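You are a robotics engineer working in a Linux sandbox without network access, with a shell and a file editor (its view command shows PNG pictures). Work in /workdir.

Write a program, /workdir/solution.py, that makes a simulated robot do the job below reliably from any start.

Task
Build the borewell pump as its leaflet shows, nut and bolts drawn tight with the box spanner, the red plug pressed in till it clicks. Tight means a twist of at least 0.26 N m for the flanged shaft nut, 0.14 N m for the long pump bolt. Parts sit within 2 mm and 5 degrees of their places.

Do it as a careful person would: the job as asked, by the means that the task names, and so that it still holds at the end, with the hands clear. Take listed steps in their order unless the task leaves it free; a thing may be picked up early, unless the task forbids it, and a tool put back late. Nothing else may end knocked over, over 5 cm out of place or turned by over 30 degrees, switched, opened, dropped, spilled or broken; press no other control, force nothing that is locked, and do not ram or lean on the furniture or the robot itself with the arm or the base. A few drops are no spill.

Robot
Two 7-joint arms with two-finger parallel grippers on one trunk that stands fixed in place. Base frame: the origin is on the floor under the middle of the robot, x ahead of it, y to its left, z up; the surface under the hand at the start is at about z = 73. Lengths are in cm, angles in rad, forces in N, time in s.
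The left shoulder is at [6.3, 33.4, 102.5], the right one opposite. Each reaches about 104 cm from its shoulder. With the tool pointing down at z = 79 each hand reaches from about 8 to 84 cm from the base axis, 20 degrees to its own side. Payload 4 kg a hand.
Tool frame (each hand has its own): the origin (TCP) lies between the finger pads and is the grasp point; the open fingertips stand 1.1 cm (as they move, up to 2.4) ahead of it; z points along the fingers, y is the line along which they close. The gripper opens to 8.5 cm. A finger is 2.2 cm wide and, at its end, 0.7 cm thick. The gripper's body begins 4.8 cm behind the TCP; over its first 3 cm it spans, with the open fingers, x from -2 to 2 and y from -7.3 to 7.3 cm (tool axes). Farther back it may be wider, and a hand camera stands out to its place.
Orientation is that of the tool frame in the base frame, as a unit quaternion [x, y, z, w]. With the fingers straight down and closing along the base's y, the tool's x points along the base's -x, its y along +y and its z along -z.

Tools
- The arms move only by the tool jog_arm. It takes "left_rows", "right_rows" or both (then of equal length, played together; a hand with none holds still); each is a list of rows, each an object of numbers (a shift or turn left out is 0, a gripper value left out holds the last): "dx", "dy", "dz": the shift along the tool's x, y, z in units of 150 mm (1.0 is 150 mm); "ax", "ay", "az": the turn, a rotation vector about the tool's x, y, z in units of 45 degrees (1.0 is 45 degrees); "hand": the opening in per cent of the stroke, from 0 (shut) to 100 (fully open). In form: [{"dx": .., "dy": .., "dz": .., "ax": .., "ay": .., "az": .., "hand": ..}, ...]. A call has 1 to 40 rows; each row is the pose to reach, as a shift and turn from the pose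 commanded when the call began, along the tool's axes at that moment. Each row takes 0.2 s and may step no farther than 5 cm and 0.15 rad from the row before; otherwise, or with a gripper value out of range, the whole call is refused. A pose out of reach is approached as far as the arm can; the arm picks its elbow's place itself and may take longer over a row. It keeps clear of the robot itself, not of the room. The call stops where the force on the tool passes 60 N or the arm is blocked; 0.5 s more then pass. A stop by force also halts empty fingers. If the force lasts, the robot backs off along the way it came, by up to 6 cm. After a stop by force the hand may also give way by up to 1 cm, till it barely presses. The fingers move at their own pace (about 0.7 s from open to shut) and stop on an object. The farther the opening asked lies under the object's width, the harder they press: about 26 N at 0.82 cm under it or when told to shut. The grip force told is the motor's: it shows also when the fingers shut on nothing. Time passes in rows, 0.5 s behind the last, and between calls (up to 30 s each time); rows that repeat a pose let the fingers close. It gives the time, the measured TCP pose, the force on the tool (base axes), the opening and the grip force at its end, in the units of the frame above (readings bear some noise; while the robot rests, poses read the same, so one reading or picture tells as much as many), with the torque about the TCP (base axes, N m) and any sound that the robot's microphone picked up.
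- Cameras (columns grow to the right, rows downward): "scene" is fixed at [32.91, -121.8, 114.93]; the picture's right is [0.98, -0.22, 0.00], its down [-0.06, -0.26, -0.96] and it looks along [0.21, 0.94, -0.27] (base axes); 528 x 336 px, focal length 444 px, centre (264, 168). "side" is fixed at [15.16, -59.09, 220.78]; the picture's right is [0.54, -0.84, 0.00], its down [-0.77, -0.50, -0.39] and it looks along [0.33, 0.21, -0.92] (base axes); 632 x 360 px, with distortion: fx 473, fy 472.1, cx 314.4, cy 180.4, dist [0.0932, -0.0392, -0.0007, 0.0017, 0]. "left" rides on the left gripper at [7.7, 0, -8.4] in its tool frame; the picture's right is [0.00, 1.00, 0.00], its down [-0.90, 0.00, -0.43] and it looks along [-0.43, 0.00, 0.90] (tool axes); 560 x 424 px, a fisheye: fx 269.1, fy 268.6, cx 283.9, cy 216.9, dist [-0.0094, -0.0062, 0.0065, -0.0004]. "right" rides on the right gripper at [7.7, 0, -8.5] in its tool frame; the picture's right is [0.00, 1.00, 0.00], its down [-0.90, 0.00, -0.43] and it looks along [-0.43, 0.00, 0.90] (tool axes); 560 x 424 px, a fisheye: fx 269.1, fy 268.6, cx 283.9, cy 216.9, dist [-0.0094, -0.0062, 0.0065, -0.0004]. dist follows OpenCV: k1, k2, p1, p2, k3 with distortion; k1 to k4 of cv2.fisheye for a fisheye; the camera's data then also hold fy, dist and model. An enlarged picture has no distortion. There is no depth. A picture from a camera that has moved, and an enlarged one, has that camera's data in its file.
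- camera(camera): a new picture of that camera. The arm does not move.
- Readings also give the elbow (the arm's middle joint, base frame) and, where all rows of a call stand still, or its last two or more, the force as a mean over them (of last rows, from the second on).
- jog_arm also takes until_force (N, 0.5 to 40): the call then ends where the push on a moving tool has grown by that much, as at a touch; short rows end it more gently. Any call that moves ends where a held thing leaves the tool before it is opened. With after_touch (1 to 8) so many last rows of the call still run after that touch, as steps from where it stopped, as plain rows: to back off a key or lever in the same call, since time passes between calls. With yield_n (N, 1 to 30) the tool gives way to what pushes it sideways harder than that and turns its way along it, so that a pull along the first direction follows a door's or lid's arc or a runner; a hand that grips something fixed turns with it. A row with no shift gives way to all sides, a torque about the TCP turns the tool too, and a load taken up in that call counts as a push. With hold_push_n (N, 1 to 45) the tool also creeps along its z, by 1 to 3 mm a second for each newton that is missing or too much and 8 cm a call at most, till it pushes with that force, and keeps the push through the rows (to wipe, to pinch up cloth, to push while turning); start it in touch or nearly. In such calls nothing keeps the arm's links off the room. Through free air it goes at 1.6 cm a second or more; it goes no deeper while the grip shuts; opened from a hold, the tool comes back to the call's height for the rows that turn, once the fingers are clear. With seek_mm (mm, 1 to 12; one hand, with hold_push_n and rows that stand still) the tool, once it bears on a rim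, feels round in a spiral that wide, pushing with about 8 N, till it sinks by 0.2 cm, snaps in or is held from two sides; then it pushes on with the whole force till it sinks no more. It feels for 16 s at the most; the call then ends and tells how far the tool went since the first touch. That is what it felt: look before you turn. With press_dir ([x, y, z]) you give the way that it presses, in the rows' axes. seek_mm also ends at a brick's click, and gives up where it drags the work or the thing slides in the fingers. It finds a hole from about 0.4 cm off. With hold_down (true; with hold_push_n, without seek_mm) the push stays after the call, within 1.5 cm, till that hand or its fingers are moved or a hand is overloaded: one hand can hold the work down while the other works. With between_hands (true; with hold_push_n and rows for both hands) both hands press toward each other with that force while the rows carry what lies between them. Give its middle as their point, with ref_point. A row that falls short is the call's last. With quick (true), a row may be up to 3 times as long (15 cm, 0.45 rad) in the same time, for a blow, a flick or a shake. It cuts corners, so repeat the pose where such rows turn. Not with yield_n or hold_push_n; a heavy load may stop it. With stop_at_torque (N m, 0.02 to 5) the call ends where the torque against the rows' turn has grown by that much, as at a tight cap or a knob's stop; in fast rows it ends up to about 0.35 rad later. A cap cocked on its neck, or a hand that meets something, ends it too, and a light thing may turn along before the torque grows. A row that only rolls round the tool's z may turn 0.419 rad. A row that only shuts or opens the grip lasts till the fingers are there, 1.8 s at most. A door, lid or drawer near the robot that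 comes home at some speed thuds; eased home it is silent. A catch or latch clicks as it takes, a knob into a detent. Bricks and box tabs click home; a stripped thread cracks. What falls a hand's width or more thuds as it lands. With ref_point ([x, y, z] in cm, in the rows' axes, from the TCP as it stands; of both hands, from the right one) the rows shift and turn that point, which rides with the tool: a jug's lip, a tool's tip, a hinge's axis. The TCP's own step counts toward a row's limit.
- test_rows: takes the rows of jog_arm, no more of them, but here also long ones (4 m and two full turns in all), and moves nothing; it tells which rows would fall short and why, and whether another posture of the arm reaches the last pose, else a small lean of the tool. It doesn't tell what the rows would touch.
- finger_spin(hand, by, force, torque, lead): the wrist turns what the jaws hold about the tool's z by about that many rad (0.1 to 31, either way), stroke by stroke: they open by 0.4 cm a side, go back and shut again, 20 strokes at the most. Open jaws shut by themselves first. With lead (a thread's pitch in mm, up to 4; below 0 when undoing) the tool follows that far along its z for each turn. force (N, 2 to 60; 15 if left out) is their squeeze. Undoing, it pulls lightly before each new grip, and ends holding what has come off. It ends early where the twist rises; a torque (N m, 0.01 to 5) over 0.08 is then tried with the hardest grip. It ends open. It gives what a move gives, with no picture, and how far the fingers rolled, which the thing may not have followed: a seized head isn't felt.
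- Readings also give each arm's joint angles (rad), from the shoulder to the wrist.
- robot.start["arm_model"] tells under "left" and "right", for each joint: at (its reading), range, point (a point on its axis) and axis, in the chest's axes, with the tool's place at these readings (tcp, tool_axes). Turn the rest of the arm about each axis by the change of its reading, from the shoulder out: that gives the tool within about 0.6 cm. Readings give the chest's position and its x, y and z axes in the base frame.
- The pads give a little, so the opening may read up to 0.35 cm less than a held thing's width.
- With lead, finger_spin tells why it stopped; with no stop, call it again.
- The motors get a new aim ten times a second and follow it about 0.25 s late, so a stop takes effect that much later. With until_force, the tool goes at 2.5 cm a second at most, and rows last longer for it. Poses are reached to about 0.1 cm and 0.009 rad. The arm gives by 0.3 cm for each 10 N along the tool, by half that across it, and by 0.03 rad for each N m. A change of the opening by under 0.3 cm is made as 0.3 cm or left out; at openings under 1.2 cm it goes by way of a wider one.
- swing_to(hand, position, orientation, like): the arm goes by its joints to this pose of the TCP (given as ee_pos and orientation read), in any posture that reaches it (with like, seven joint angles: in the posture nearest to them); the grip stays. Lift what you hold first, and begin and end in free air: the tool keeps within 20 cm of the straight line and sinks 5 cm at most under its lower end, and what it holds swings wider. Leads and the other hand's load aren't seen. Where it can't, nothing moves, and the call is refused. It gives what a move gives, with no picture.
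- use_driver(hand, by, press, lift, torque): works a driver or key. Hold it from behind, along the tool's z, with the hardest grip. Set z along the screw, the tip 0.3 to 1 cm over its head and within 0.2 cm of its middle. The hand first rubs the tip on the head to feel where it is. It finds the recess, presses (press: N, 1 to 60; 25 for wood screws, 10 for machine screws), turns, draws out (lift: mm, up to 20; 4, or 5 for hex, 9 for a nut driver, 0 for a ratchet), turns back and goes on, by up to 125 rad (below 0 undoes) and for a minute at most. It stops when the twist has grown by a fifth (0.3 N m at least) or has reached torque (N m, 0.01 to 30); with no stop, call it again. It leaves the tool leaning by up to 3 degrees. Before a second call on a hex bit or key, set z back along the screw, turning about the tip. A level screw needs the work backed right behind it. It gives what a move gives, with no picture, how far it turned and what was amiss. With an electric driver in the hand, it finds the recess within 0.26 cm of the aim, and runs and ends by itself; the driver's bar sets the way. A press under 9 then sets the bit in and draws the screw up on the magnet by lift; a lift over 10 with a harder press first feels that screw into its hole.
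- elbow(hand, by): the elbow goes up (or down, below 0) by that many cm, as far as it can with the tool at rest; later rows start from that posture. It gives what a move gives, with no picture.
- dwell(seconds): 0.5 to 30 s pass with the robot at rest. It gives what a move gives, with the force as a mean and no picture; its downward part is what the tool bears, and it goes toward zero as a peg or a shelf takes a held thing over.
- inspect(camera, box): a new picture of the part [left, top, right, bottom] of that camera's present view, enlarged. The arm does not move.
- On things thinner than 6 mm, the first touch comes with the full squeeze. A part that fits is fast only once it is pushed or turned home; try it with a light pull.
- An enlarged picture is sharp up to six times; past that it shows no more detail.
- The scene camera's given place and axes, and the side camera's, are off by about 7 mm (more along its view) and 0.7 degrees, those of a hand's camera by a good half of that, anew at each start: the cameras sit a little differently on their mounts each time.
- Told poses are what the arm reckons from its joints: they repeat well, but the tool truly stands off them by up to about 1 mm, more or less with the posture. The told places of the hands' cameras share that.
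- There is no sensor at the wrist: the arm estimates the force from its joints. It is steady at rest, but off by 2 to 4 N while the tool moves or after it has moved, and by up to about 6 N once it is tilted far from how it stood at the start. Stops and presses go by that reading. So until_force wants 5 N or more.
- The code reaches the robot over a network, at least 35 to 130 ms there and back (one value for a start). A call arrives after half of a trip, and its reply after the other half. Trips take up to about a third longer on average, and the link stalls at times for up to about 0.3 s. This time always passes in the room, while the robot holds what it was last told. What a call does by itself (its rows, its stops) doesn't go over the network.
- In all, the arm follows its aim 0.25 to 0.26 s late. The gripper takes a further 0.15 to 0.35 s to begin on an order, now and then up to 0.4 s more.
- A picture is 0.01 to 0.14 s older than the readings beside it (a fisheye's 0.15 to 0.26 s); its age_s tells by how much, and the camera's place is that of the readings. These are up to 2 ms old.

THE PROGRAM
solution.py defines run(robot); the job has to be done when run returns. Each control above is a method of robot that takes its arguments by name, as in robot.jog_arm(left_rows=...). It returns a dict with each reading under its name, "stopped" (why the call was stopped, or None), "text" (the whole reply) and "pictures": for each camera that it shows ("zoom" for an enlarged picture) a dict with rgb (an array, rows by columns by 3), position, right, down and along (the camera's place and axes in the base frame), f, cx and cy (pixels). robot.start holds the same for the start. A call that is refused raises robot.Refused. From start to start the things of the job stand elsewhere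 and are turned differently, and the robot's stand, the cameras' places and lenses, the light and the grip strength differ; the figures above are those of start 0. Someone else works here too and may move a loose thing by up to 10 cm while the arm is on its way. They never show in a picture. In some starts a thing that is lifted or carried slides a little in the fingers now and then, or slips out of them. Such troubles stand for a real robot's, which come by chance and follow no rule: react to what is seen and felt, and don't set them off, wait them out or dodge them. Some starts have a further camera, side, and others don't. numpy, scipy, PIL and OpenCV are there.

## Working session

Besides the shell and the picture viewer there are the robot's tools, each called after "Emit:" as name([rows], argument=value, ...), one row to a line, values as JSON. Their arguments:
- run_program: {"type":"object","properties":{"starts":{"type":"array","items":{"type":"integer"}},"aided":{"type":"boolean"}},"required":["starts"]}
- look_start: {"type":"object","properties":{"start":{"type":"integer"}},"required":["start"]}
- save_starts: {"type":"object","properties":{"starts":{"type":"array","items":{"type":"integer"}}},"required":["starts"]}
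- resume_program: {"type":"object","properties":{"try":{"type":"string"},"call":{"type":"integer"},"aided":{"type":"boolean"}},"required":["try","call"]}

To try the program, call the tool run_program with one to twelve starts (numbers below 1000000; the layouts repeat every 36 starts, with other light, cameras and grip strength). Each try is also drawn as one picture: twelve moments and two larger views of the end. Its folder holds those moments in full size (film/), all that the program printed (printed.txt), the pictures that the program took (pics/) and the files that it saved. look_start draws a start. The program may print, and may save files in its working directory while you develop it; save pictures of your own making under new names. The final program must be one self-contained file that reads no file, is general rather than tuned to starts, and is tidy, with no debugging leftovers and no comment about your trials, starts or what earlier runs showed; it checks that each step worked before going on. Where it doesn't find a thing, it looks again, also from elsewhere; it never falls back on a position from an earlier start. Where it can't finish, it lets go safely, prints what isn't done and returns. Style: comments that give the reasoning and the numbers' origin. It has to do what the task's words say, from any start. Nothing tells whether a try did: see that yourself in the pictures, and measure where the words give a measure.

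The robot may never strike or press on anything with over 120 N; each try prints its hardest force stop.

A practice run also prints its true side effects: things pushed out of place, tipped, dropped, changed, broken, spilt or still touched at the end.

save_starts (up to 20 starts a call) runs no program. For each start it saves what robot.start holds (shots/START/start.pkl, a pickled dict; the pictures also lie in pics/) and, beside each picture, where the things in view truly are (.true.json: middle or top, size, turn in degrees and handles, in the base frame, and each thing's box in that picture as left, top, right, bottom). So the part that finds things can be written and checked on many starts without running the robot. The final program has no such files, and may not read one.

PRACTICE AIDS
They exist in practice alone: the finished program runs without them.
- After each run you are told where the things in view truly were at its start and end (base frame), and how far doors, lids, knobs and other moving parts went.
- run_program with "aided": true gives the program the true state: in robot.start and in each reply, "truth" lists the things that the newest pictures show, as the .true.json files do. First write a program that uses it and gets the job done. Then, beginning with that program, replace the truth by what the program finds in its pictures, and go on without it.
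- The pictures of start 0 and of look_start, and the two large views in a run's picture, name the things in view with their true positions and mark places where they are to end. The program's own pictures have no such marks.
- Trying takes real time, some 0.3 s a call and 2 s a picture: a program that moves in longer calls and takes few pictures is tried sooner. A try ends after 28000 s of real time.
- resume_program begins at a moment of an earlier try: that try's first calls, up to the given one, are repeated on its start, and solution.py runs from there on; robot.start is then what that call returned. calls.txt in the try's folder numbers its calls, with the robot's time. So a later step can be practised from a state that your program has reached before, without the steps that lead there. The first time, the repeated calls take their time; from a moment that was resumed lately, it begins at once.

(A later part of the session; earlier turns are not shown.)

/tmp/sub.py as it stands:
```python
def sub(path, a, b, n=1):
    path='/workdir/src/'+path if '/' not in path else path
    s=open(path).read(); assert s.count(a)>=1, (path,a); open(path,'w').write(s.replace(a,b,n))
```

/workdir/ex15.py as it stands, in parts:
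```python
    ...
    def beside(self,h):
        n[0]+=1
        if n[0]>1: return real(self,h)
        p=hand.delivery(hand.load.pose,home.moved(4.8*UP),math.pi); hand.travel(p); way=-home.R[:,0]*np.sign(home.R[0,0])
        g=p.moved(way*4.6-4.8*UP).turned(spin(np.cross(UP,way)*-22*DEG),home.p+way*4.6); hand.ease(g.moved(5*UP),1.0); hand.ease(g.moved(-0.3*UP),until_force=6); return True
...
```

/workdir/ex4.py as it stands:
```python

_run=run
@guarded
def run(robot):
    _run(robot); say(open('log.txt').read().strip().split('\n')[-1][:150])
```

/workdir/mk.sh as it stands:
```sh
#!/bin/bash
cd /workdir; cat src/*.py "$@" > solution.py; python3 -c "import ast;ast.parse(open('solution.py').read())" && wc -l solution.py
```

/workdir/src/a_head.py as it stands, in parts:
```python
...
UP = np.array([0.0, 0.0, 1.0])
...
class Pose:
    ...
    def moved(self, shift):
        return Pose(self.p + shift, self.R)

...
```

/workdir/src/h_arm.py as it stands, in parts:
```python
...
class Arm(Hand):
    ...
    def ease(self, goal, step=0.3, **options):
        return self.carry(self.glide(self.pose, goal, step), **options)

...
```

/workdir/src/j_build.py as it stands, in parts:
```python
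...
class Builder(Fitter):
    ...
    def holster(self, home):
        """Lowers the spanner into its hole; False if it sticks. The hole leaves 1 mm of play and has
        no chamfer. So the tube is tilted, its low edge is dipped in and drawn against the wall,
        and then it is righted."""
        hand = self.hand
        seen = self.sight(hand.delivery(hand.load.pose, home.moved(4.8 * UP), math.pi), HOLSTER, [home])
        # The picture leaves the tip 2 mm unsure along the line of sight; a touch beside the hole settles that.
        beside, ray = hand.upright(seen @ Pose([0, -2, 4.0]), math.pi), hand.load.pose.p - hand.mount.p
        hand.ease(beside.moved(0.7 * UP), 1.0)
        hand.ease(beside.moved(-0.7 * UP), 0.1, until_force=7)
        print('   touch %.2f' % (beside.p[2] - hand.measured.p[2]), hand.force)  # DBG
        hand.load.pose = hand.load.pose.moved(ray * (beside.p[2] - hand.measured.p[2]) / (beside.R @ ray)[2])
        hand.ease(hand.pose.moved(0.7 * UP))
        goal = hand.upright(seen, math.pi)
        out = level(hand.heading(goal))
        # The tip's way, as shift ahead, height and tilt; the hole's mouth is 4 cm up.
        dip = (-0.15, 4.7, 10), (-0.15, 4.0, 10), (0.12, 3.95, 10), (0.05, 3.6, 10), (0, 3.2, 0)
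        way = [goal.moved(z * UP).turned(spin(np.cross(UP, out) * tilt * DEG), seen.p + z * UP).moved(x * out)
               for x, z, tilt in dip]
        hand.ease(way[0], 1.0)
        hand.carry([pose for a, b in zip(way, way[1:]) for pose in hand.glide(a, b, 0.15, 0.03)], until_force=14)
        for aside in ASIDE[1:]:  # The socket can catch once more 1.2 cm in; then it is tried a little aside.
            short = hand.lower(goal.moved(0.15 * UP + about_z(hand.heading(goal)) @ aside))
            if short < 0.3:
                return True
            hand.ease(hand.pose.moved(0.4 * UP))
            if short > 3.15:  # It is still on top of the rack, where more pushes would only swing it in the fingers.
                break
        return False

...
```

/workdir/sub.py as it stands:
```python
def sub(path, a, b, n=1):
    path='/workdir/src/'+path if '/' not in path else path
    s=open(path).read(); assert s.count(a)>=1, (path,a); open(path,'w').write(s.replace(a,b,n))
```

```bash
cd /workdir && cat src/h_arm.py src/i_fitter.py
```

```text
# ---------------------------------------------------------------- moving among the things

EASY = 60 * DEG  # Turned so far from straight out, a leaning hand keeps the wrist clear of its limits.
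HOVER = 6.0  # The hand looks at a thing from this far over its grasp.
ABOUT = 125 * DEG  # A hand that leans away from its camera is turned so far; then the arm has reach to spare.


class Arm(Hand):
    """A hand that finds its way through the room, with or without a load."""

    def __init__(self, robot, side, room):
        super().__init__(robot, side)
        self.room = room
        self.load = None  # What the fingers hold, with its pose in the tool frame.
        self.taken = None  # The same thing as it stood before it was picked up.
        self.held = 0.0  # The jaws' opening on it.
        self.shunned = []  # Poses that have just failed.

    def body(self, pose, points):
        """The given points of the tool, and the underside of the forearm, at this pose."""
        wrist = pose.p - WRIST * pose.R[:, 2]
        line = wrist + np.outer(np.arange(0, FOREARM, 1.2), unit(self.shoulder - wrist))
        across = unit(np.cross(self.shoulder - wrist, UP))
        return np.vstack([pose(points)] + [line + 4 * side * across - 5.5 * UP for side in (-1, 0, 1)])

    def awkward(self, pose):
        """A cost for the arm's posture at a pose; infinite out of reach, or where the wrist would
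        come up against the other shoulder."""
        bend = self.bend(pose)
        if bend is None or math.dist(pose.p - WRIST * pose.R[:, 2], self.shoulder * [1, -1, 1]) < 18:
            return math.inf
        turn = (self.heading(pose) - self.bearing(pose.p)) * self.inward
        easy = EASY if pose.R[2, 0] > -0.15 else ABOUT
        failures = sum(math.dist(pose.p, other.p) < 8 and (pose.R * other.R).sum() > 2.85 for other in self.shunned)
        return abs(turn - easy) + 5 * max(0.4 - bend, 0) + 10 * max(abs(turn) - easy - 35 * DEG, 0) + 6 * failures

    def station(self, bearing, distance, height=35.0):
        """The tool pose for a picture straight down, from a place given from the shoulder."""
        eye = self.shoulder + distance * level(bearing)
        return self.aimed(np.r_[eye[:2], self.room.table + height], bearing + EASY * self.inward)

    def facing(self, point, distance, turn, lean):
        """The tool pose whose camera has a point in the middle of its picture, this far off."""
        R = hand_axes(self.bearing(point) + turn * self.inward, lean)
        return Pose(point - R @ self.mount([0, 0, distance]), R)

    def vantages(self, thing, point, distance, earlier):
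        """Two tool poses with a free view of a thing, if possible other than the earlier views: one as
        steep and close as can be, and one from some 40 degrees off that, for a long thing to its side."""
        tops, points, free = self.room.heights(1.0, 1.0, None if thing.kind in LONG else thing), hand_skin(STROKE), []
        for extra, lean, turn in itertools.product((0, 5, 12, 22), (25, 40, 55, 70, -10), range(-90, 121, 30)):
            pose = self.facing(point, distance + extra, turn * DEG, lean * DEG)
            if self.awkward(pose) < 4 and self.room.shortfall(tops, self.body(pose, points)) <= 0:
                ray = pose.R @ self.mount.R[:, 2]
                hidden = self.room.shortfall(tops, point - np.outer(np.arange(3, distance, 0.5), ray)) > 0
                had = any(ray @ view.cam.R[:, 2] > 0.95 for view in earlier)
                free.append((extra + 2 * self.awkward(pose) + 30 * hidden + 15 * had, ray, pose))
        if not free:
            raise Blocked(f'the {thing.kind.name} lies where the camera cannot go')
        _, steep, first = min(free, key=lambda way: way[0] + 20 * math.acos(min(-way[1][2], 1)))
        length = thing.pose.R[:, 2] * (thing.kind in LONG)
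        return first, min(free, key=lambda way: way[0] + 60 * abs(way[1] @ steep - math.cos(40 * DEG))
                          + 20 * abs((way[1] - steep) @ length))[2]

    @property
    def berth(self):
        """A pose out to the arm's own side, clear of the work and of the other arm."""
        return self.station(-20 * DEG * self.inward, 45, 42)

    def route(self, start, goal, opening, load, but=None, test=None):
        """Poses from start to goal that keep 1.5 cm from everything `but` one thing, and pass over
        the tallest loose part anywhere, since these may have been moved. None if they are not
        well within reach, or fail the given test of that."""
        points = hand_skin(opening)
        if load is not None:
            points = np.vstack([points, load.hull])
        # Where the straight way is out of reach, it bows in toward the shoulder or backs out
        # toward the wrist; as a last resort it passes things closely, and slowly.
        bows = [(0, 0), (6, 0), (12, 0), (20, 0), (0, 12), (0, 20)]
        maps = {margin: self.room.heights(margin, HEAD.height + 1.2, but) for margin in (1.5, 0.4)}
        for (margin, tops), (inward, back) in itertools.product(maps.items(), bows):
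            corners = [start, *(end.moved(-inward * level(self.bearing(end.p)) - back * end.R[:, 2] * [1, 1, 0])
                                for end in (start, goal) if inward or back), goal]
            line = [start] + [pose for a, b in zip(corners, corners[1:]) for pose in self.glide(a, b, 2.0)]
            need = np.array([pose.p[2] + self.room.shortfall(tops, self.body(pose, points)) for pose in line])
            # A load stays as low as it may, so that it has not far to fall.
            need = np.maximum(need, [pose.p[2] for pose in line] if load is None else min(start.p[2], goal.p[2]))
            need = np.maximum(need, np.maximum(np.r_[need[1:], 0], np.r_[0, need[:-1]]))
            need[0], need[-1] = max(need[0], start.p[2]), max(need[-1], goal.p[2])
            need = np.minimum(np.maximum.accumulate(need), np.maximum.accumulate(need[::-1])[::-1])
            stops = [start] + [pose.moved((z - pose.p[2]) * UP) for pose, z in zip(line, need)] + [goal]
            if test(stops) if test else all(self.bend(pose) is not None for pose in stops[1:]):
                # The repeated poses at both ends let the lagging arm finish rising before it sets off.
                return [pose for a, b in zip(stops, stops[1:])
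                        for pose in self.glide(a, b, 1 + margin) + [b] * (a is start or b is stops[-2])]
        return None

    def aloft(self, pose):
        """The pose brought high up and out to the arm's own side, with the same axes toward the arm."""
        bearing = -30 * DEG * self.inward
        R = about_z(bearing - self.bearing(pose.p)) @ pose.R
        for distance in (50, 44, 38, 32):
            place = self.shoulder + distance * level(bearing) + WRIST * R[:, 2]
            high = Pose([*place[:2], self.room.table + 33], R)
            if self.bend(high):
                return high
        return self.berth

    def unwind(self, goal):
        """Over many moves the arm lets its elbow sink to one side or its wrist flip over, till
        joints run to their ends. High over everything it swings back to a plain posture."""
        self.carry(self.route(self.pose, self.aloft(self.pose), self.width, self.load) or [])
        if self.pose.p[2] > self.room.table + 28:
            self.swing(self.posture(self.aloft(goal), self.posture(goal)))

    @property
    def wound(self):
        """Whether the arm has drifted far from the plain posture for its pose."""
        _, shoulder, elbow, _, roll, bend, _ = self.joints
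        odd = shoulder < -0.1 or abs(elbow) > 1.3 or abs(roll) > 1.9 or bend < 0
        return odd and np.abs(self.posture(self.pose) - self.joints).max() > 1.0

    def travel(self, goal, opening=None):
        """Goes to a pose by a clear way, in a posture that can also go on down from there."""
        for onward in ([goal.moved(-HOVER * UP)], [], [], []):
            way = self.pose, goal, max(self.width, opening or 0), self.load
            poses = self.route(*way) or self.route(*way, test=self.reaches)
            if poses is None:
                break
            if not self.reaches(poses + onward):
                self.unwind(goal)
            elif not self.carry(poses, opening):
                self.ease(self.pose.moved(4 * UP), 1.0)
            elif onward and self.load is None and self.wound:
                print('   wound', self.joints.round(2))  # DBG
                self.unwind(goal)
            else:
                return
        self.shunned.append(goal)
        raise Blocked('there is no clear way for the arm')

    def carry(self, poses, opening=None, **options):
        """Plays the poses, and notices when the jaws close in on where the load was."""
        arrived = self.follow(poses, opening, **options)
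        if self.load is not None and (self.said('left the tool') or self.width < self.held - min(0.5, self.held / 2)):
            self.load, self.taken.begun = None, True
            self.room.dropped.add(self.taken.kind)
            self.room.things.append(self.taken)  # The first place to look for it is where it came from.
            raise Slipped(f'the {self.taken.kind.name} keeps slipping out of the fingers')
        return arrived

    def ease(self, goal, step=0.3, **options):
        return self.carry(self.glide(self.pose, goal, step), **options)

    def delivery(self, held, target, period):
        """The easiest tool pose that brings a held thing to its target, or to one that looks the same."""
        poses = [target @ Pose([0, 0, 0], about_z(turn)) @ held.inv()
                 for turn in np.arange(0, 2 * math.pi - 0.01, period or 5 * DEG)]
        return min(poses, key=self.awkward)

    def upright(self, target, period):
        """The tool pose that puts the load at the target, with the least turn about its axis
        that makes the two agree but for multiples of `period`."""
        pose = self.pose @ self.load.pose
        turn = (target.inv() @ Pose(pose.p, swing_onto(pose.R[:, 2], UP) @ pose.R)).yaw
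        if period:
            turn -= wrap(turn, period)
        return target @ Pose([0, 0, 0], about_z(turn)) @ self.load.pose.inv()

    def lower(self, goal, force=10):
        """Brings the load over its goal and down, till it touches; gives how far it is short."""
        load = self.load.pose
        self.ease(goal.moved(((self.pose @ load).p[2] - (goal @ load).p[2]) * UP), 1.0)
        self.ease(goal, until_force=force)
        print('   short %.2f' % ((self.measured @ load).p[2] - (goal @ load).p[2]), self.force)  # DBG
        return (self.measured @ load).p[2] - (goal @ load).p[2]

    def caught(self):
        """A light pull tells whether the load has taken on its thread; the arm gives 2 mm at 7 N."""
        start = self.pose
        free = self.ease(start.moved(0.45 * UP), 0.1, until_force=7)
        print('   pull', free, self.force, self.measured.p[2] - start.p[2])  # DBG
        if not free:
            self.ease(start)
        return not free

    def let_go(self, place, **state):
        """Opens the jaws round the load, which now stands at this place."""
        kind, self.load = self.load.kind, None
        self.grip(kind.width + 0.55 if kind in (WASHER, BOLT) else self.held + 1.0)  # These two have walls close by.
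        self.room.things.append(Thing(kind, place, **state))
        return self.room.things[-1]


# ---------------------------------------------------------------- taking the parts

LEANS = (30, 35, 40, 45, 50)  # Leaning so, the hand's body passes the shaft while a part goes down it.
BOLT_LEANS = (-20, -25, -30, -35, -40)  # Leaning so, the camera sees past the fingers to a long thing's tip.
# A part that has landed on a rim is tried again so far aside: along the line of sight, then across it.
ASIDE = ((0, 0, 0), (0, 0, 0), (0.12, 0, 0), (-0.12, 0, 0), (0, 0.12, 0), (0, -0.12, 0))
STUCK = 30  # The cost of a push that ends where no hand can take the part; one that does costs under 20.


def measure_load(views, kind, pose, heading):
    """Finds how a load sits in the fingers: it may have slid down between the pads, or swung
    about them. Gives its pose in the room, or None if it does not show."""
    shape, axes, pivot = TUBE if kind is SPANNER else kind.shape, about_z(heading), pose.R[:, 2] * (kind.floor + 0.7)
    shift, span = ([0.2, 0.05, 0.3], 2.2) if kind in LONG else ([0.4, 0.1, 0.3], 0.7)
    spread = leeway(shift, [2, 5, 5 if kind.period else 0], axes, pivot)
    swings = range(-7, 8) if kind is BOLT else (-3, 0, 3)
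    if kind is NUT:  # Too little of it shows to tell so much; but held by two flats, it stays as it was taken.
        spread, swings = leeway([0.06, 0.06, 0.3], [1, 1.5, 5], axes, pivot), (0,)
    # A slide runs nearly along the line of sight and changes little in the picture, so it has to prove itself.
    slid = [locate(views[0], shape, [pose.moved(-down * UP)], reach, spread)
            for down in (1.05, 0.7, 0.35, 0, -0.35) for reach in (0.3, span)]
    if kind is SPANNER:  # Pushed against something, it may have swung far round.
        slid += [locate(views[0], shape, [pose.turned(spin(axes[:, 1] * swing * DEG), pose.p + pivot)], 0.7, spread)
                 for swing in (-24, -18, -12, -6, 6, 12, 18, 24)]
    pose = max(slid, key=lambda fit: fit.score - 0.1 * abs(fit.pose.p[2] - pose.p[2])).pose
    if kind is HEAD:  # Held by its round neck, it may have turned.
        pose = locate(views[0], shape, kind.turnings(pose, 12), 0.2, spread, 3).pose
    # A swing shows only in a few edges, so the first fit is tried against swung ones.
    swung = [pose.turned(spin(axes[:, 1] * swing * DEG), pose.p + pivot) for swing in swings]
    if kind is BOLT:  # The sharper picture tells the tip from the other end of the thread.
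        tip = leeway(0.01, [2, 5, 0], axes, pivot)
        swung = [locate(views[-1], shape, swung, 0.2, tip, 6).pose]
    fit = refine(views, shape, locate(views[0], shape, swung, 0.3 * (kind is not BOLT), spread, 3).pose, spread, 0.06)
    return fit.pose if fit.score > SEEN else None


class Fitter(Finder):
    """Takes the parts, after pushing them free or standing them up where that is needed."""

    def open_spots(self, thing, avoid=None):
        """Places in easy reach, those first that are farthest from all things and from the table's edge."""
        others = [block for other in self.room.things if other is not thing for block in other.blocks]
        spots = [np.r_[(self.hand.shoulder + distance * level(bearing * DEG))[:2], self.room.table]
                 for distance in range(36, 61, 4) for bearing in range(-40, 60, 6)]
        spots = [spot for spot in spots if avoid is None or math.dist(spot, avoid) > 20]
        return sorted(spots, key=lambda spot: 0.1 * np.linalg.norm(spot - thing.middle) - min(
            self.room.inside(spot) - 3, 9, *[outside(pose.inv()(spot), bulk) for pose, bulk in others]))[:12]

    def ways_out(self, thing):
        """The straight shifts along the table that are open to a part, each with a cost; that is
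        under STUCK for those that end where a hand can take it."""
        kind, room, ways = thing.kind, self.room, []
        maps, points = [room.heights(margin, -0.6, thing) for margin in (0.25, 0.7)], grasp_skin(kind.width)
        for heading in np.arange(0, 360, 10) * DEG:
            ends = []
            for length in range(3, 20, 2):
                end = Thing(kind, Pose(np.r_[thing.middle[:2], room.table] + length * level(heading)))
                if room.shortfall(maps[0], end.pose(outline(kind.bulk, -0.4))) > 0 or room.inside(end.pose.p) < 4:
                    break
                grasps = [(arm, grasp_at(end, arm.bearing(end.pose.p) + turn * DEG * arm.inward, 45 * DEG))
                          for arm in (self.left, self.hand) for turn in range(-20, 61, 10)]
                count = sum(room.shortfall(tops, arm.body(grasp, points)) <= 0 for arm, grasp in grasps
                            if arm.awkward(grasp.moved(HOVER * UP)) < math.inf for tops in maps)
                # Where no single shift will do, the next best is one out of the rack's lee.
                lee = max(10 - outside(self.rack.inv()(end.pose.p), RACK.bulk), 0)
                ends.append((length + (-3 * min(count, 5) if count else STUCK + 4 * lee), length))
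            ways += [(cost, length * level(heading)) for cost, length in sorted(ends)[:2]]
        return sorted(ways, key=lambda way: way[0])

    def plan_push(self, thing, ways):
        """The arm, first pose and shift of a push along one of these ways, or None."""
        room, starts = self.room, list(pushes(thing.kind))
        maps = (0, room.heights(0.7, -0.6, thing)), (15, room.heights(0.25, -0.6, thing, brush=0.45))
        tries = [(cost + extra, shift, tops) for cost, shift in ways for extra, tops in maps]
        for _, shift, tops in sorted(tries, key=lambda way: way[0]):
            foot = Pose([*thing.middle[:2], room.table], about_z(math.atan2(shift[1], shift[0])))
            shift = shift + RUN_UP * unit(shift)
            for start, arm in itertools.product(starts, (self.left, self.hand)):
                if arm.can_push(foot @ start, (foot @ start).moved(shift), tops):
                    print('   push', arm.side, thing.kind.name, thing.pose.p, shift, (foot @ start).R[:, 2], tops is maps[0][1], '%.0f' % _)  # DBG
                    return arm, foot @ start, shift
        return None

    def fish(self, thing, ways):
        """Draws a part out of a corner that no hand gets into, with a bolt's tip in its bore.
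        The bolt goes back into the rack."""
        hand, kind = self.hand, thing.kind
        for _, shift in ways:
            far = max(thing.pose, thing.pose.moved(shift), key=lambda end: math.dist(end.p, hand.shoulder))
            if any(hand.plan_grasp(bolt, BOLT_LEANS, far) for bolt in self.spare(BOLT)):
                break
        else:
            thing.misses += 1
            return
        print('   fish', kind.name, thing.pose.p, shift)  # DBG
        self.fetch(BOLT, BOLT_LEANS, far)
        over = hand.delivery(hand.load.pose, far, 0).moved(thing.pose.p - far.p + (kind.height + 0.8) * UP)
        thing.pose = self.insert(thing.pose, over, (kind.shape, thing.pose), 0.35)
        start = hand.pose
        hand.ease(start.moved(shift), 0.5, until_force=10)
        thing.pose, thing.begun = thing.pose.moved(hand.pose.p - start.p), True
        home = max((self.rack @ hole for hole in BOLT_HOLES),
                   key=lambda hole: min((math.dist(hole.p, bolt.pose.p) for bolt in self.spare(BOLT)), default=0))
        self.insert(home, hand.delivery(hand.load.pose, home.moved(4.8 * UP), 0), (BOLT_HOLE, home), 0.3)
        hand.let_go(home, loose=True, perched=True)

    @contextlib.contextmanager
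    def using(self, arm):
        """The left arm comes in only while the right one keeps to its own side."""
        if arm is self.left:
            self.hand.retire()
            arm.swing(arm.posture(arm.berth))
        try:
            yield arm
        finally:
            if arm is self.left:
                arm.retire()

    def bring_out(self, thing):
        """Gets a thing a step nearer to standing upright in the open, with either arm. If neither
        can take it, the parts around it are cleared away; failing that it is pushed or drawn out."""
        crowd = [other for other in self.room.things if other.loose and not other.perched and other is not thing
                 and other.kind not in LONG and math.dist(other.middle, thing.middle) < 16]
        for part, arm in itertools.product([thing, *crowd], (self.hand, self.left)):
            if part is not thing and arm is self.hand and not self.study(part):
                return self.room.things.remove(part)
            plan = arm.plan_turn(part, self.open_spots(part, thing.middle if part is not thing else None))
            if plan:
                with self.using(arm):
                    return arm.turn(part, *plan)
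        ways, bored = self.ways_out(thing), thing.kind in BORED and not thing.tipped
        plan = self.plan_push(thing, [way for way in ways if way[0] < STUCK or not bored])
        if plan:
            with self.using(plan[0]) as arm:
                arm.push(thing, *plan[1:])
        elif bored:
            self.fish(thing, ways)
        else:
            thing.misses += 1

    def confirm(self, thing, grasp):
        """Takes a close look at a thing, first from over its grasp; False if it is not there."""
        hand, kind, score = self.hand, thing.kind, 0
        if grasp:
            hand.travel(grasp.moved(HOVER * UP), kind.width + GAPE)
            score = self.examine(thing)
        if kind is BOLT and thing.perched and not thing.misses and not thing.begun:
            return True  # Left in the rack it can hardly be missed, so the jaws get one try anyway.
        if kind in LONG and score > SEEN:
            return True
        return (score > SURE and kind not in self.room.dropped) or self.study(thing)

    def handle(self, thing, leans, target):
        """Takes a thing so that it can be fitted, or else turns or pushes it toward that."""
        hand, kind = self.hand, thing.kind
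        if not thing.tipped:
            grasp, width = hand.plan_grasp(thing, leans, target), kind.width
        else:
            ways = ((grasp, width) for grasp, width, _ in (hand.tiltings(thing, [0]) if kind is BOLT else [])
                    if hand.can_carry(thing, grasp, width, hand.delivery(grasp.inv() @ thing.pose, target, 0)))
            grasp, width = next(ways, (None, 0))
        if grasp:
            hand.take(thing, grasp, width)
        elif kind is BOLT and not thing.tipped:
            thing.misses += 1  # A bolt that stands can be neither turned nor pushed.
        else:
            self.bring_out(thing)

    def fetch(self, kind, leans, target):
        """Finds a part of this kind and takes hold of it."""
        hand, refuted, tours = self.hand, [], self.tours
        for _ in range(20):
            spare = sorted(self.spare(kind), key=lambda thing: np.linalg.norm(thing.pose.p - hand.shoulder))
            spare = [thing for thing in spare if thing.begun] or spare
            if not spare:
                if self.tours > tours + 6:  # By now it has been sought twice from all places.
                    break
                self.take_stock(Survey(self.tour(), self.room), refuted)
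                if refuted and not self.spare(kind):  # With no other place left, a given-up one gets a second look.
                    refuted.sort(key=lambda thing: -thing.misses)  # Those first where the jaws have been tried.
                    refuted[0].misses = 0
                    self.room.things.append(refuted.pop(0))
                continue
            # Those that are hard to get at are left till last; by then there is more room.
            plans = ((thing, hand.plan_grasp(thing, leans, target)) for thing in spare if not thing.tipped)
            thing, grasp = next((plan for plan in plans if plan[1]), (spare[0], None))
            try:
                if thing.misses < 3 and self.confirm(thing, grasp):
                    self.handle(thing, leans, target)
                else:
                    self.room.things.remove(thing)
                    refuted.append(thing)
                    self.take_stock(Survey(self.tour(), self.room), refuted)
            except Blocked:
                if hand.load:
                    raise
            if hand.load:
                hand.shunned.clear()
                return
        raise Trouble(f'the {kind.name} could not be found and taken')

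    def lay_aside(self):
        """Sets the load down in the open, and notes that it may have fallen over there."""
        hand = self.hand
        self.room.dropped.add(hand.load.kind)
        hand.set_down(hand.delivery(hand.load.pose, Pose(self.open_spots(hand.taken)[0]), 0))

    # ------------------------------------------------------------ measuring in the hand

    def sight(self, over, shape, guesses):
        """Holds the load just short of the tool pose `over`, and measures it and a mark of the
        given shape in one picture, so that the camera's own errors drop out. Gives the mark's
        pose; its turn is measured too if there are several guesses at that."""
        hand, kind = self.hand, self.hand.load.kind
        for aside in (0, 1.5, -1.5):  # If the load does not show, it is tried against another background.
            back = about_z(hand.heading(over)) @ [max(kind.radius, 1) + 1.2, aside, 0]
            hand.travel(over.moved(-back))
            held = meant = hand.pose @ hand.load.pose
            if kind in LONG:  # One picture for its whole length, and a sharper one for its tip and the mark.
                views = [hand.look([held.p, held([0, 0, kind.floor])], 2.0),
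                         hand.look([held.p + back - 2.4 * UP, held.p + back, held([0, 0, 1.5])], 1.5)]
            else:
                views = [hand.look(held([0, 0, kind.height / 4]) + 0.3 * back, max(kind.bulk[:2]) + kind.radius + 2.5)]
            held = measure_load(views, kind, held, hand.heading(hand.pose))
            if held:
                break
        else:
            self.lay_aside()  # It may have swung far round; on the table it can be studied and taken anew.
            raise Trouble(f'the {kind.name} does not show in the fingers')
        hand.load.pose = hand.pose.inv() @ held
        sunk = meant(kind.points)[:, 2].min() - held(kind.points)[:, 2].min()
        if sunk > 0.2:  # It is raised by as much as it has slid, or it would graze the work on its way across.
            hand.ease(hand.pose.moved(sunk * UP))
        views[-1].screen = kind.shape, held
        spread = leeway([0.1, 0.1, 0.06], [0, 0, 5 * (len(guesses) > 1)])
        return locate(views[-1], shape, guesses, 0.4, spread, len(guesses)).pose

    def insert(self, place, over, mark, drop, trust=1.0):
        """Lowers the load from the tool pose `over` to `drop` above its place. It is aimed by a
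        `mark`, a shape and its pose; of the sideways shift that the camera finds for that, the
        share `trust` is followed. Gives the place as the camera has it."""
        hand, kind, (shape, pose) = self.hand, self.hand.load.kind, mark
        threaded, above = kind in (NUT, BOLT), over @ hand.load.pose
        period = 0 if threaded else kind.period
        for attempt, aside in enumerate(ASIDE):
            seen = self.sight(over, shape, [pose]) @ pose.inv() @ place
            if attempt != 1:
                seen = seen.moved((1 - trust) * (place.p - seen.p) * [1, 1, 0])
            goal = hand.upright(seen.moved(drop * UP + about_z(hand.heading(hand.pose)) @ aside), period)
            short = hand.lower(goal, 8 if threaded else 10)
            if short < 0.25 or (threaded and hand.caught()):
                return seen
            if shape is EYE and short > SHANK - drop - 2.5:  # A touch on the lug tells how far the bolt has truly slid.
                hand.load.pose = hand.load.pose @ Pose(np.clip(SHANK - drop - short, -1, 1) * UP)
            over = hand.upright(above, period)
        raise Trouble(f'the {kind.name} does not go down')
```

```bash
cd /workdir && cat src/d_hand.py && grep -n "#689\|#76[0-9]\|OFF" runs/079*/log.txt | cut -c1-700
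```

```text
# ---------------------------------------------------------------- one arm

UPPER_ARM, FOREARM, WRIST = 42.07, 31.43, 30.95  # Link lengths of the arm model; the last ends at the TCP.
STROKE = 8.5
PLUMB = 25.5 * DEG  # With the fingers leaning this much, the hand's camera looks straight down.


class Hand:
    """An arm with its gripper and camera. `pose` is where the tool was last sent or seen: rows
    are reckoned from it, so that the noise of the readings stays out of the moves."""

    def __init__(self, robot, side):
        self.robot, self.side = robot, side
        self.read(robot.start)
        self.pose = self.measured
        self.lens = View(robot.start['pictures'][side])
        self.mounts = [self.measured.inv() @ self.lens.told]
        self.fix = Pose([0, 0, 0])
        self.chest = Pose(robot.start['chest position'], np.transpose(robot.start['chest axes']))
        self.model = {key: np.array(value, float) for key, value in robot.start['arm_model'][side].items()}
        self.shoulder = self.chest(self.model['point'][1])
        self.inward = -np.sign(self.shoulder[1])  # Headings grow toward the other arm by this sign.

    def read(self, reply):
        def own(key):
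            return np.array(reply[f'{self.side}_{key}'], float)
        self.reply = reply
        self.measured = Pose(own('ee_pos'), Rotation.from_quat(own('orientation')).as_matrix())
        self.force, self.torque, self.joints = own('force'), own('wrist_torque'), own('joint angles')
        self.width = float(own('gripper_width'))
        return reply

    def said(self, words):
        return words in self.reply['text']

    @property
    def mount(self):
        """The camera's told pose in the tool frame, as a mean over all pictures so far."""
        first = self.mounts[0]
        return first.nudged(np.median([mount.beyond(first) for mount in self.mounts], axis=0))

    def bearing(self, point):
        return math.atan2(point[1] - self.shoulder[1], point[0] - self.shoulder[0])

    def heading(self, pose):
        """The way that the camera's side faces, within half a turn of straight out from the
        shoulder; the wrist's dead zone lies at that half turn."""
        out = self.bearing(pose.p)
        return out + wrap(math.atan2(pose.R[0, 1], -pose.R[1, 1]) - out)

    def bend(self, pose):
        """How far the wrist bends at this pose with the elbow up; None if it is out of reach."""
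        span = pose.p - WRIST * pose.R[:, 2] - self.shoulder
        d = np.linalg.norm(span)
        if not 27 < d < UPPER_ARM + FOREARM - 0.9:  # Near full stretch the arm gets inexact.
            return None
        along = (UPPER_ARM ** 2 - FOREARM ** 2 + d * d) / (2 * d)
        elbow = span * along / d + math.sqrt(UPPER_ARM ** 2 - along ** 2) * unit(UP - span * span[2] / d ** 2)
        bend = math.acos(np.clip(unit(span - elbow) @ pose.R[:, 2], -1, 1))
        return bend if bend < 1.95 else None  # The joint ends at 2.04 rad.

    def tool_at(self, joints):
        """The tool's pose at these joint angles, by the arm model."""
        model, pose = self.model, self.chest
        for point, axis, turn in zip(model['point'], model['axis'], joints - model['at']):
            pose = pose @ Pose([0, 0, 0]).turned(spin(axis * turn), point)
        return pose @ Pose(model['tcp'], model['tool_axes'].T)

    def posture(self, pose, like=None):
        """Joint angles for a pose, with the elbow up and all joints well within their ranges.
        Of the wrist's two ways to get there it takes the easier, or the one `like` has."""
        low, high = self.model['range'].T

        def strain(joints):
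            miss = self.tool_at(joints).beyond(pose) * np.repeat([3, 100], 3)
            return np.r_[miss, joints[2], 0.5 * joints[4], (joints[4:] / 2.4) ** 4]

        seeds = [like[4:]] if like is not None else itertools.product([0], (1, -1), (2, -2))
        arm = [self.bearing(pose.p) * self.inward, 0.6, 0, 1.4]
        return min((least_squares(strain, [*arm, *seed], bounds=(low, high), ftol=1e-3) for seed in seeds),
                   key=lambda found: found.cost).x

    def reaches(self, poses):
        """Whether the arm, in the posture that it has now, could follow these poses."""
        picked = np.unique(np.linspace(0, len(poses) - 1, 40).astype(int))
        text = self.robot.test_rows(**self.rows([poses[i] for i in picked]))['text']
        if 'fall short' in text: print('   TEST', self.joints.round(2), text[-200:])  # DBG
        return 'fall short' not in text

    def glide(self, start, goal, step, turn=0.13):
        """Poses from start to goal, at most `step` cm and `turn` rad apart."""
        swivel = self.heading(goal) - self.heading(start)
        rest = Rotation.from_matrix(start.R.T @ about_z(-swivel) @ goal.R).as_rotvec()
        n = max(1, math.ceil(max(np.linalg.norm(goal.p - start.p) / step,
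                                 (abs(swivel) + np.linalg.norm(rest)) / turn)))
        return [Pose(start.p + t * (goal.p - start.p), about_z(t * swivel) @ start.R @ spin(t * rest))
                for t in np.arange(1, n + 1) / n]

    def rows(self, poses, opening=None):
        rows = []
        for pose in poses:
            by = (self.pose.inv() @ pose).beyond(Pose([0, 0, 0])) / np.repeat([15, 45 * DEG], 3)
            rows.append(dict(zip(('dx', 'dy', 'dz', 'ax', 'ay', 'az'), by.tolist())))
            if opening is not None:
                rows[-1]['hand'] = float(np.clip(100 * opening / STROKE, 0, 100))
        return {self.side + '_rows': rows}

    def follow(self, poses, opening=None, **options):
        """Plays the poses as rows; False if the arm was stopped or fell short."""
        for i in range(0, len(poses), 40):
            reply = self.read(self.robot.jog_arm(**self.rows(poses[i:i + 40], opening), **options))
            self.pose = poses[i:i + 40][-1]
            off = self.measured.beyond(self.pose)
            halted = reply['stopped'] or self.said('stopped in row')
            if halted or np.linalg.norm(off[:3]) > 0.6 or np.linalg.norm(off[3:]) > 0.04 or 'hold_push_n' in options:
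                if not halted and 'hold_push_n' not in options: print('   OFF', off, self.joints, reply['text'].split('\n')[:2], reply['text'].split('\n')[-2:])  # DBG
                self.pose = self.measured
                return False
        return True

    def move(self, goal, step=2.0, **options):
        return self.follow(self.glide(self.pose, goal, step), **options)

    def shift(self, by, step=1.0, **options):
        return self.move(self.pose.moved(by), step, **options)

    def grip(self, opening):
        self.follow([self.pose], opening)
        return self.width

    def swing(self, joints):
        """Goes to these joint angles, in stages so short that the way is the straight one.
        A stage that is refused, as happens where the wrist is stretched out, is skipped."""
        for stride in (0.9, 0.4):
            for stage in np.linspace(self.joints, joints, int(np.abs(joints - self.joints).max() / stride) + 2)[1:]:
                pose = self.tool_at(stage)
                with contextlib.suppress(self.robot.Refused):
                    self.read(self.robot.swing_to(hand=self.side, position=pose.p.tolist(), like=stage.tolist(),
                                                  orientation=Rotation.from_matrix(pose.R).as_quat().tolist()))
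                    self.pose = self.measured
            print('   swung', self.joints.round(2), 'off %.2f' % np.abs(self.joints - joints).max())  # DBG
            if np.abs(self.joints - joints).max() < 0.5:
                return

    def aimed(self, eye, heading, lean=PLUMB):
        """The tool pose that puts the camera at `eye`."""
        R = hand_axes(heading, lean)
        return Pose(eye - R @ self.mount.p, R)

    def look(self, points=None, radius=0.0):
        """A picture; if points are given, enlarged to show `radius` cm around each."""
        # Pictures lag by up to 0.26 s, so the arm has to have been at rest for that long.
        self.read(self.robot.dwell(seconds=0.5))
        if points is None:
            picture = self.robot.camera(camera=self.side)['pictures'][self.side]
        else:
            camera = self.pose @ self.mount @ self.fix
            size, points = self.lens.size, np.atleast_2d(points)
            at = self.lens.project(points, camera)
            around = self.lens.f[0] * radius / np.maximum(np.linalg.norm(points - camera.p, axis=1), radius)[:, None]
            low, high = (at - around).min(0), (at + around).max(0)
            half = int(np.clip((high - low).max() / 2, 40, size[1] // 2))
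            u, v = np.clip((low + high) / 2, half, size - half).astype(int).tolist()
            reply = self.robot.inspect(camera=self.side, box=[u - half, v - half, u + half, v + half])
            picture = reply['pictures']['zoom']
        view = View(picture, self.fix, opening=self.width)
        self.mounts.append(self.measured.inv() @ view.told)
        self.pose = view.tool = view.told @ self.mount.inv()
        return view
53:  #689 t1505 jog_arm {'until_force': 7} | stopped in row 14 (right hand): the force on the tool changed by as much as was asked; the commanded pose now lies on the row's line, as far along as the tool got F [-0.3, -0.3, 0.9] T [0.04, -0.3, 0.15] w 1.6
55:   OFF [ 0.103 -0.019  0.67  -0.001  0.002 -0.002] [ 0.244  0.892 -0.497  1.3    0.981  0.773  1.988] ['time_s: 1512.2', 'left_ee_pos: [42.22, 42.43, 112.44]'] ['chest position: [-0.02, 0.01, 102.49]', 'chest axes: [[1.0, 0.0, 0.0002], [0.0, 1.0, 0.0], [-0.0002, 0.0, 1.0]]']
86:   OFF [ 0.11   0.014  0.607 -0.005  0.005  0.001] [ 0.188  0.939 -0.538  1.134  0.754  0.941  2.286] ['time_s: 1606.4', 'left_ee_pos: [42.23, 42.42, 112.44]'] ['chest position: [-0.02, 0.01, 102.49]', 'chest axes: [[1.0, 0.0, 0.0002], [0.0, 1.0, 0.0], [-0.0002, 0.0, 1.0]]']
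88:   OFF [-0.132 -0.09  -0.618  0.    -0.003 -0.002] [ 0.304  0.831 -0.375  1.403  0.944  0.663  1.953] ['time_s: 1609.0', 'left_ee_pos: [42.26, 42.42, 112.43]'] ['chest position: [-0.0, 0.0, 102.49]', 'chest axes: [[1.0, 0.0, 0.0], [0.0, 1.0, 0.0], [0.0, 0.0, 1.0]]']
```

```bash
cd /workdir && python3 - <<'E'
from sub import sub
sub('j_build.py','hand.ease(beside.moved(-0.7 * UP), 0.1, until_force=7)','hand.ease(beside.moved(-0.4 * UP), 0.1, until_force=7)')
E
./mk.sh dbg.py ex4.py
```

```text
2399 solution.py
```

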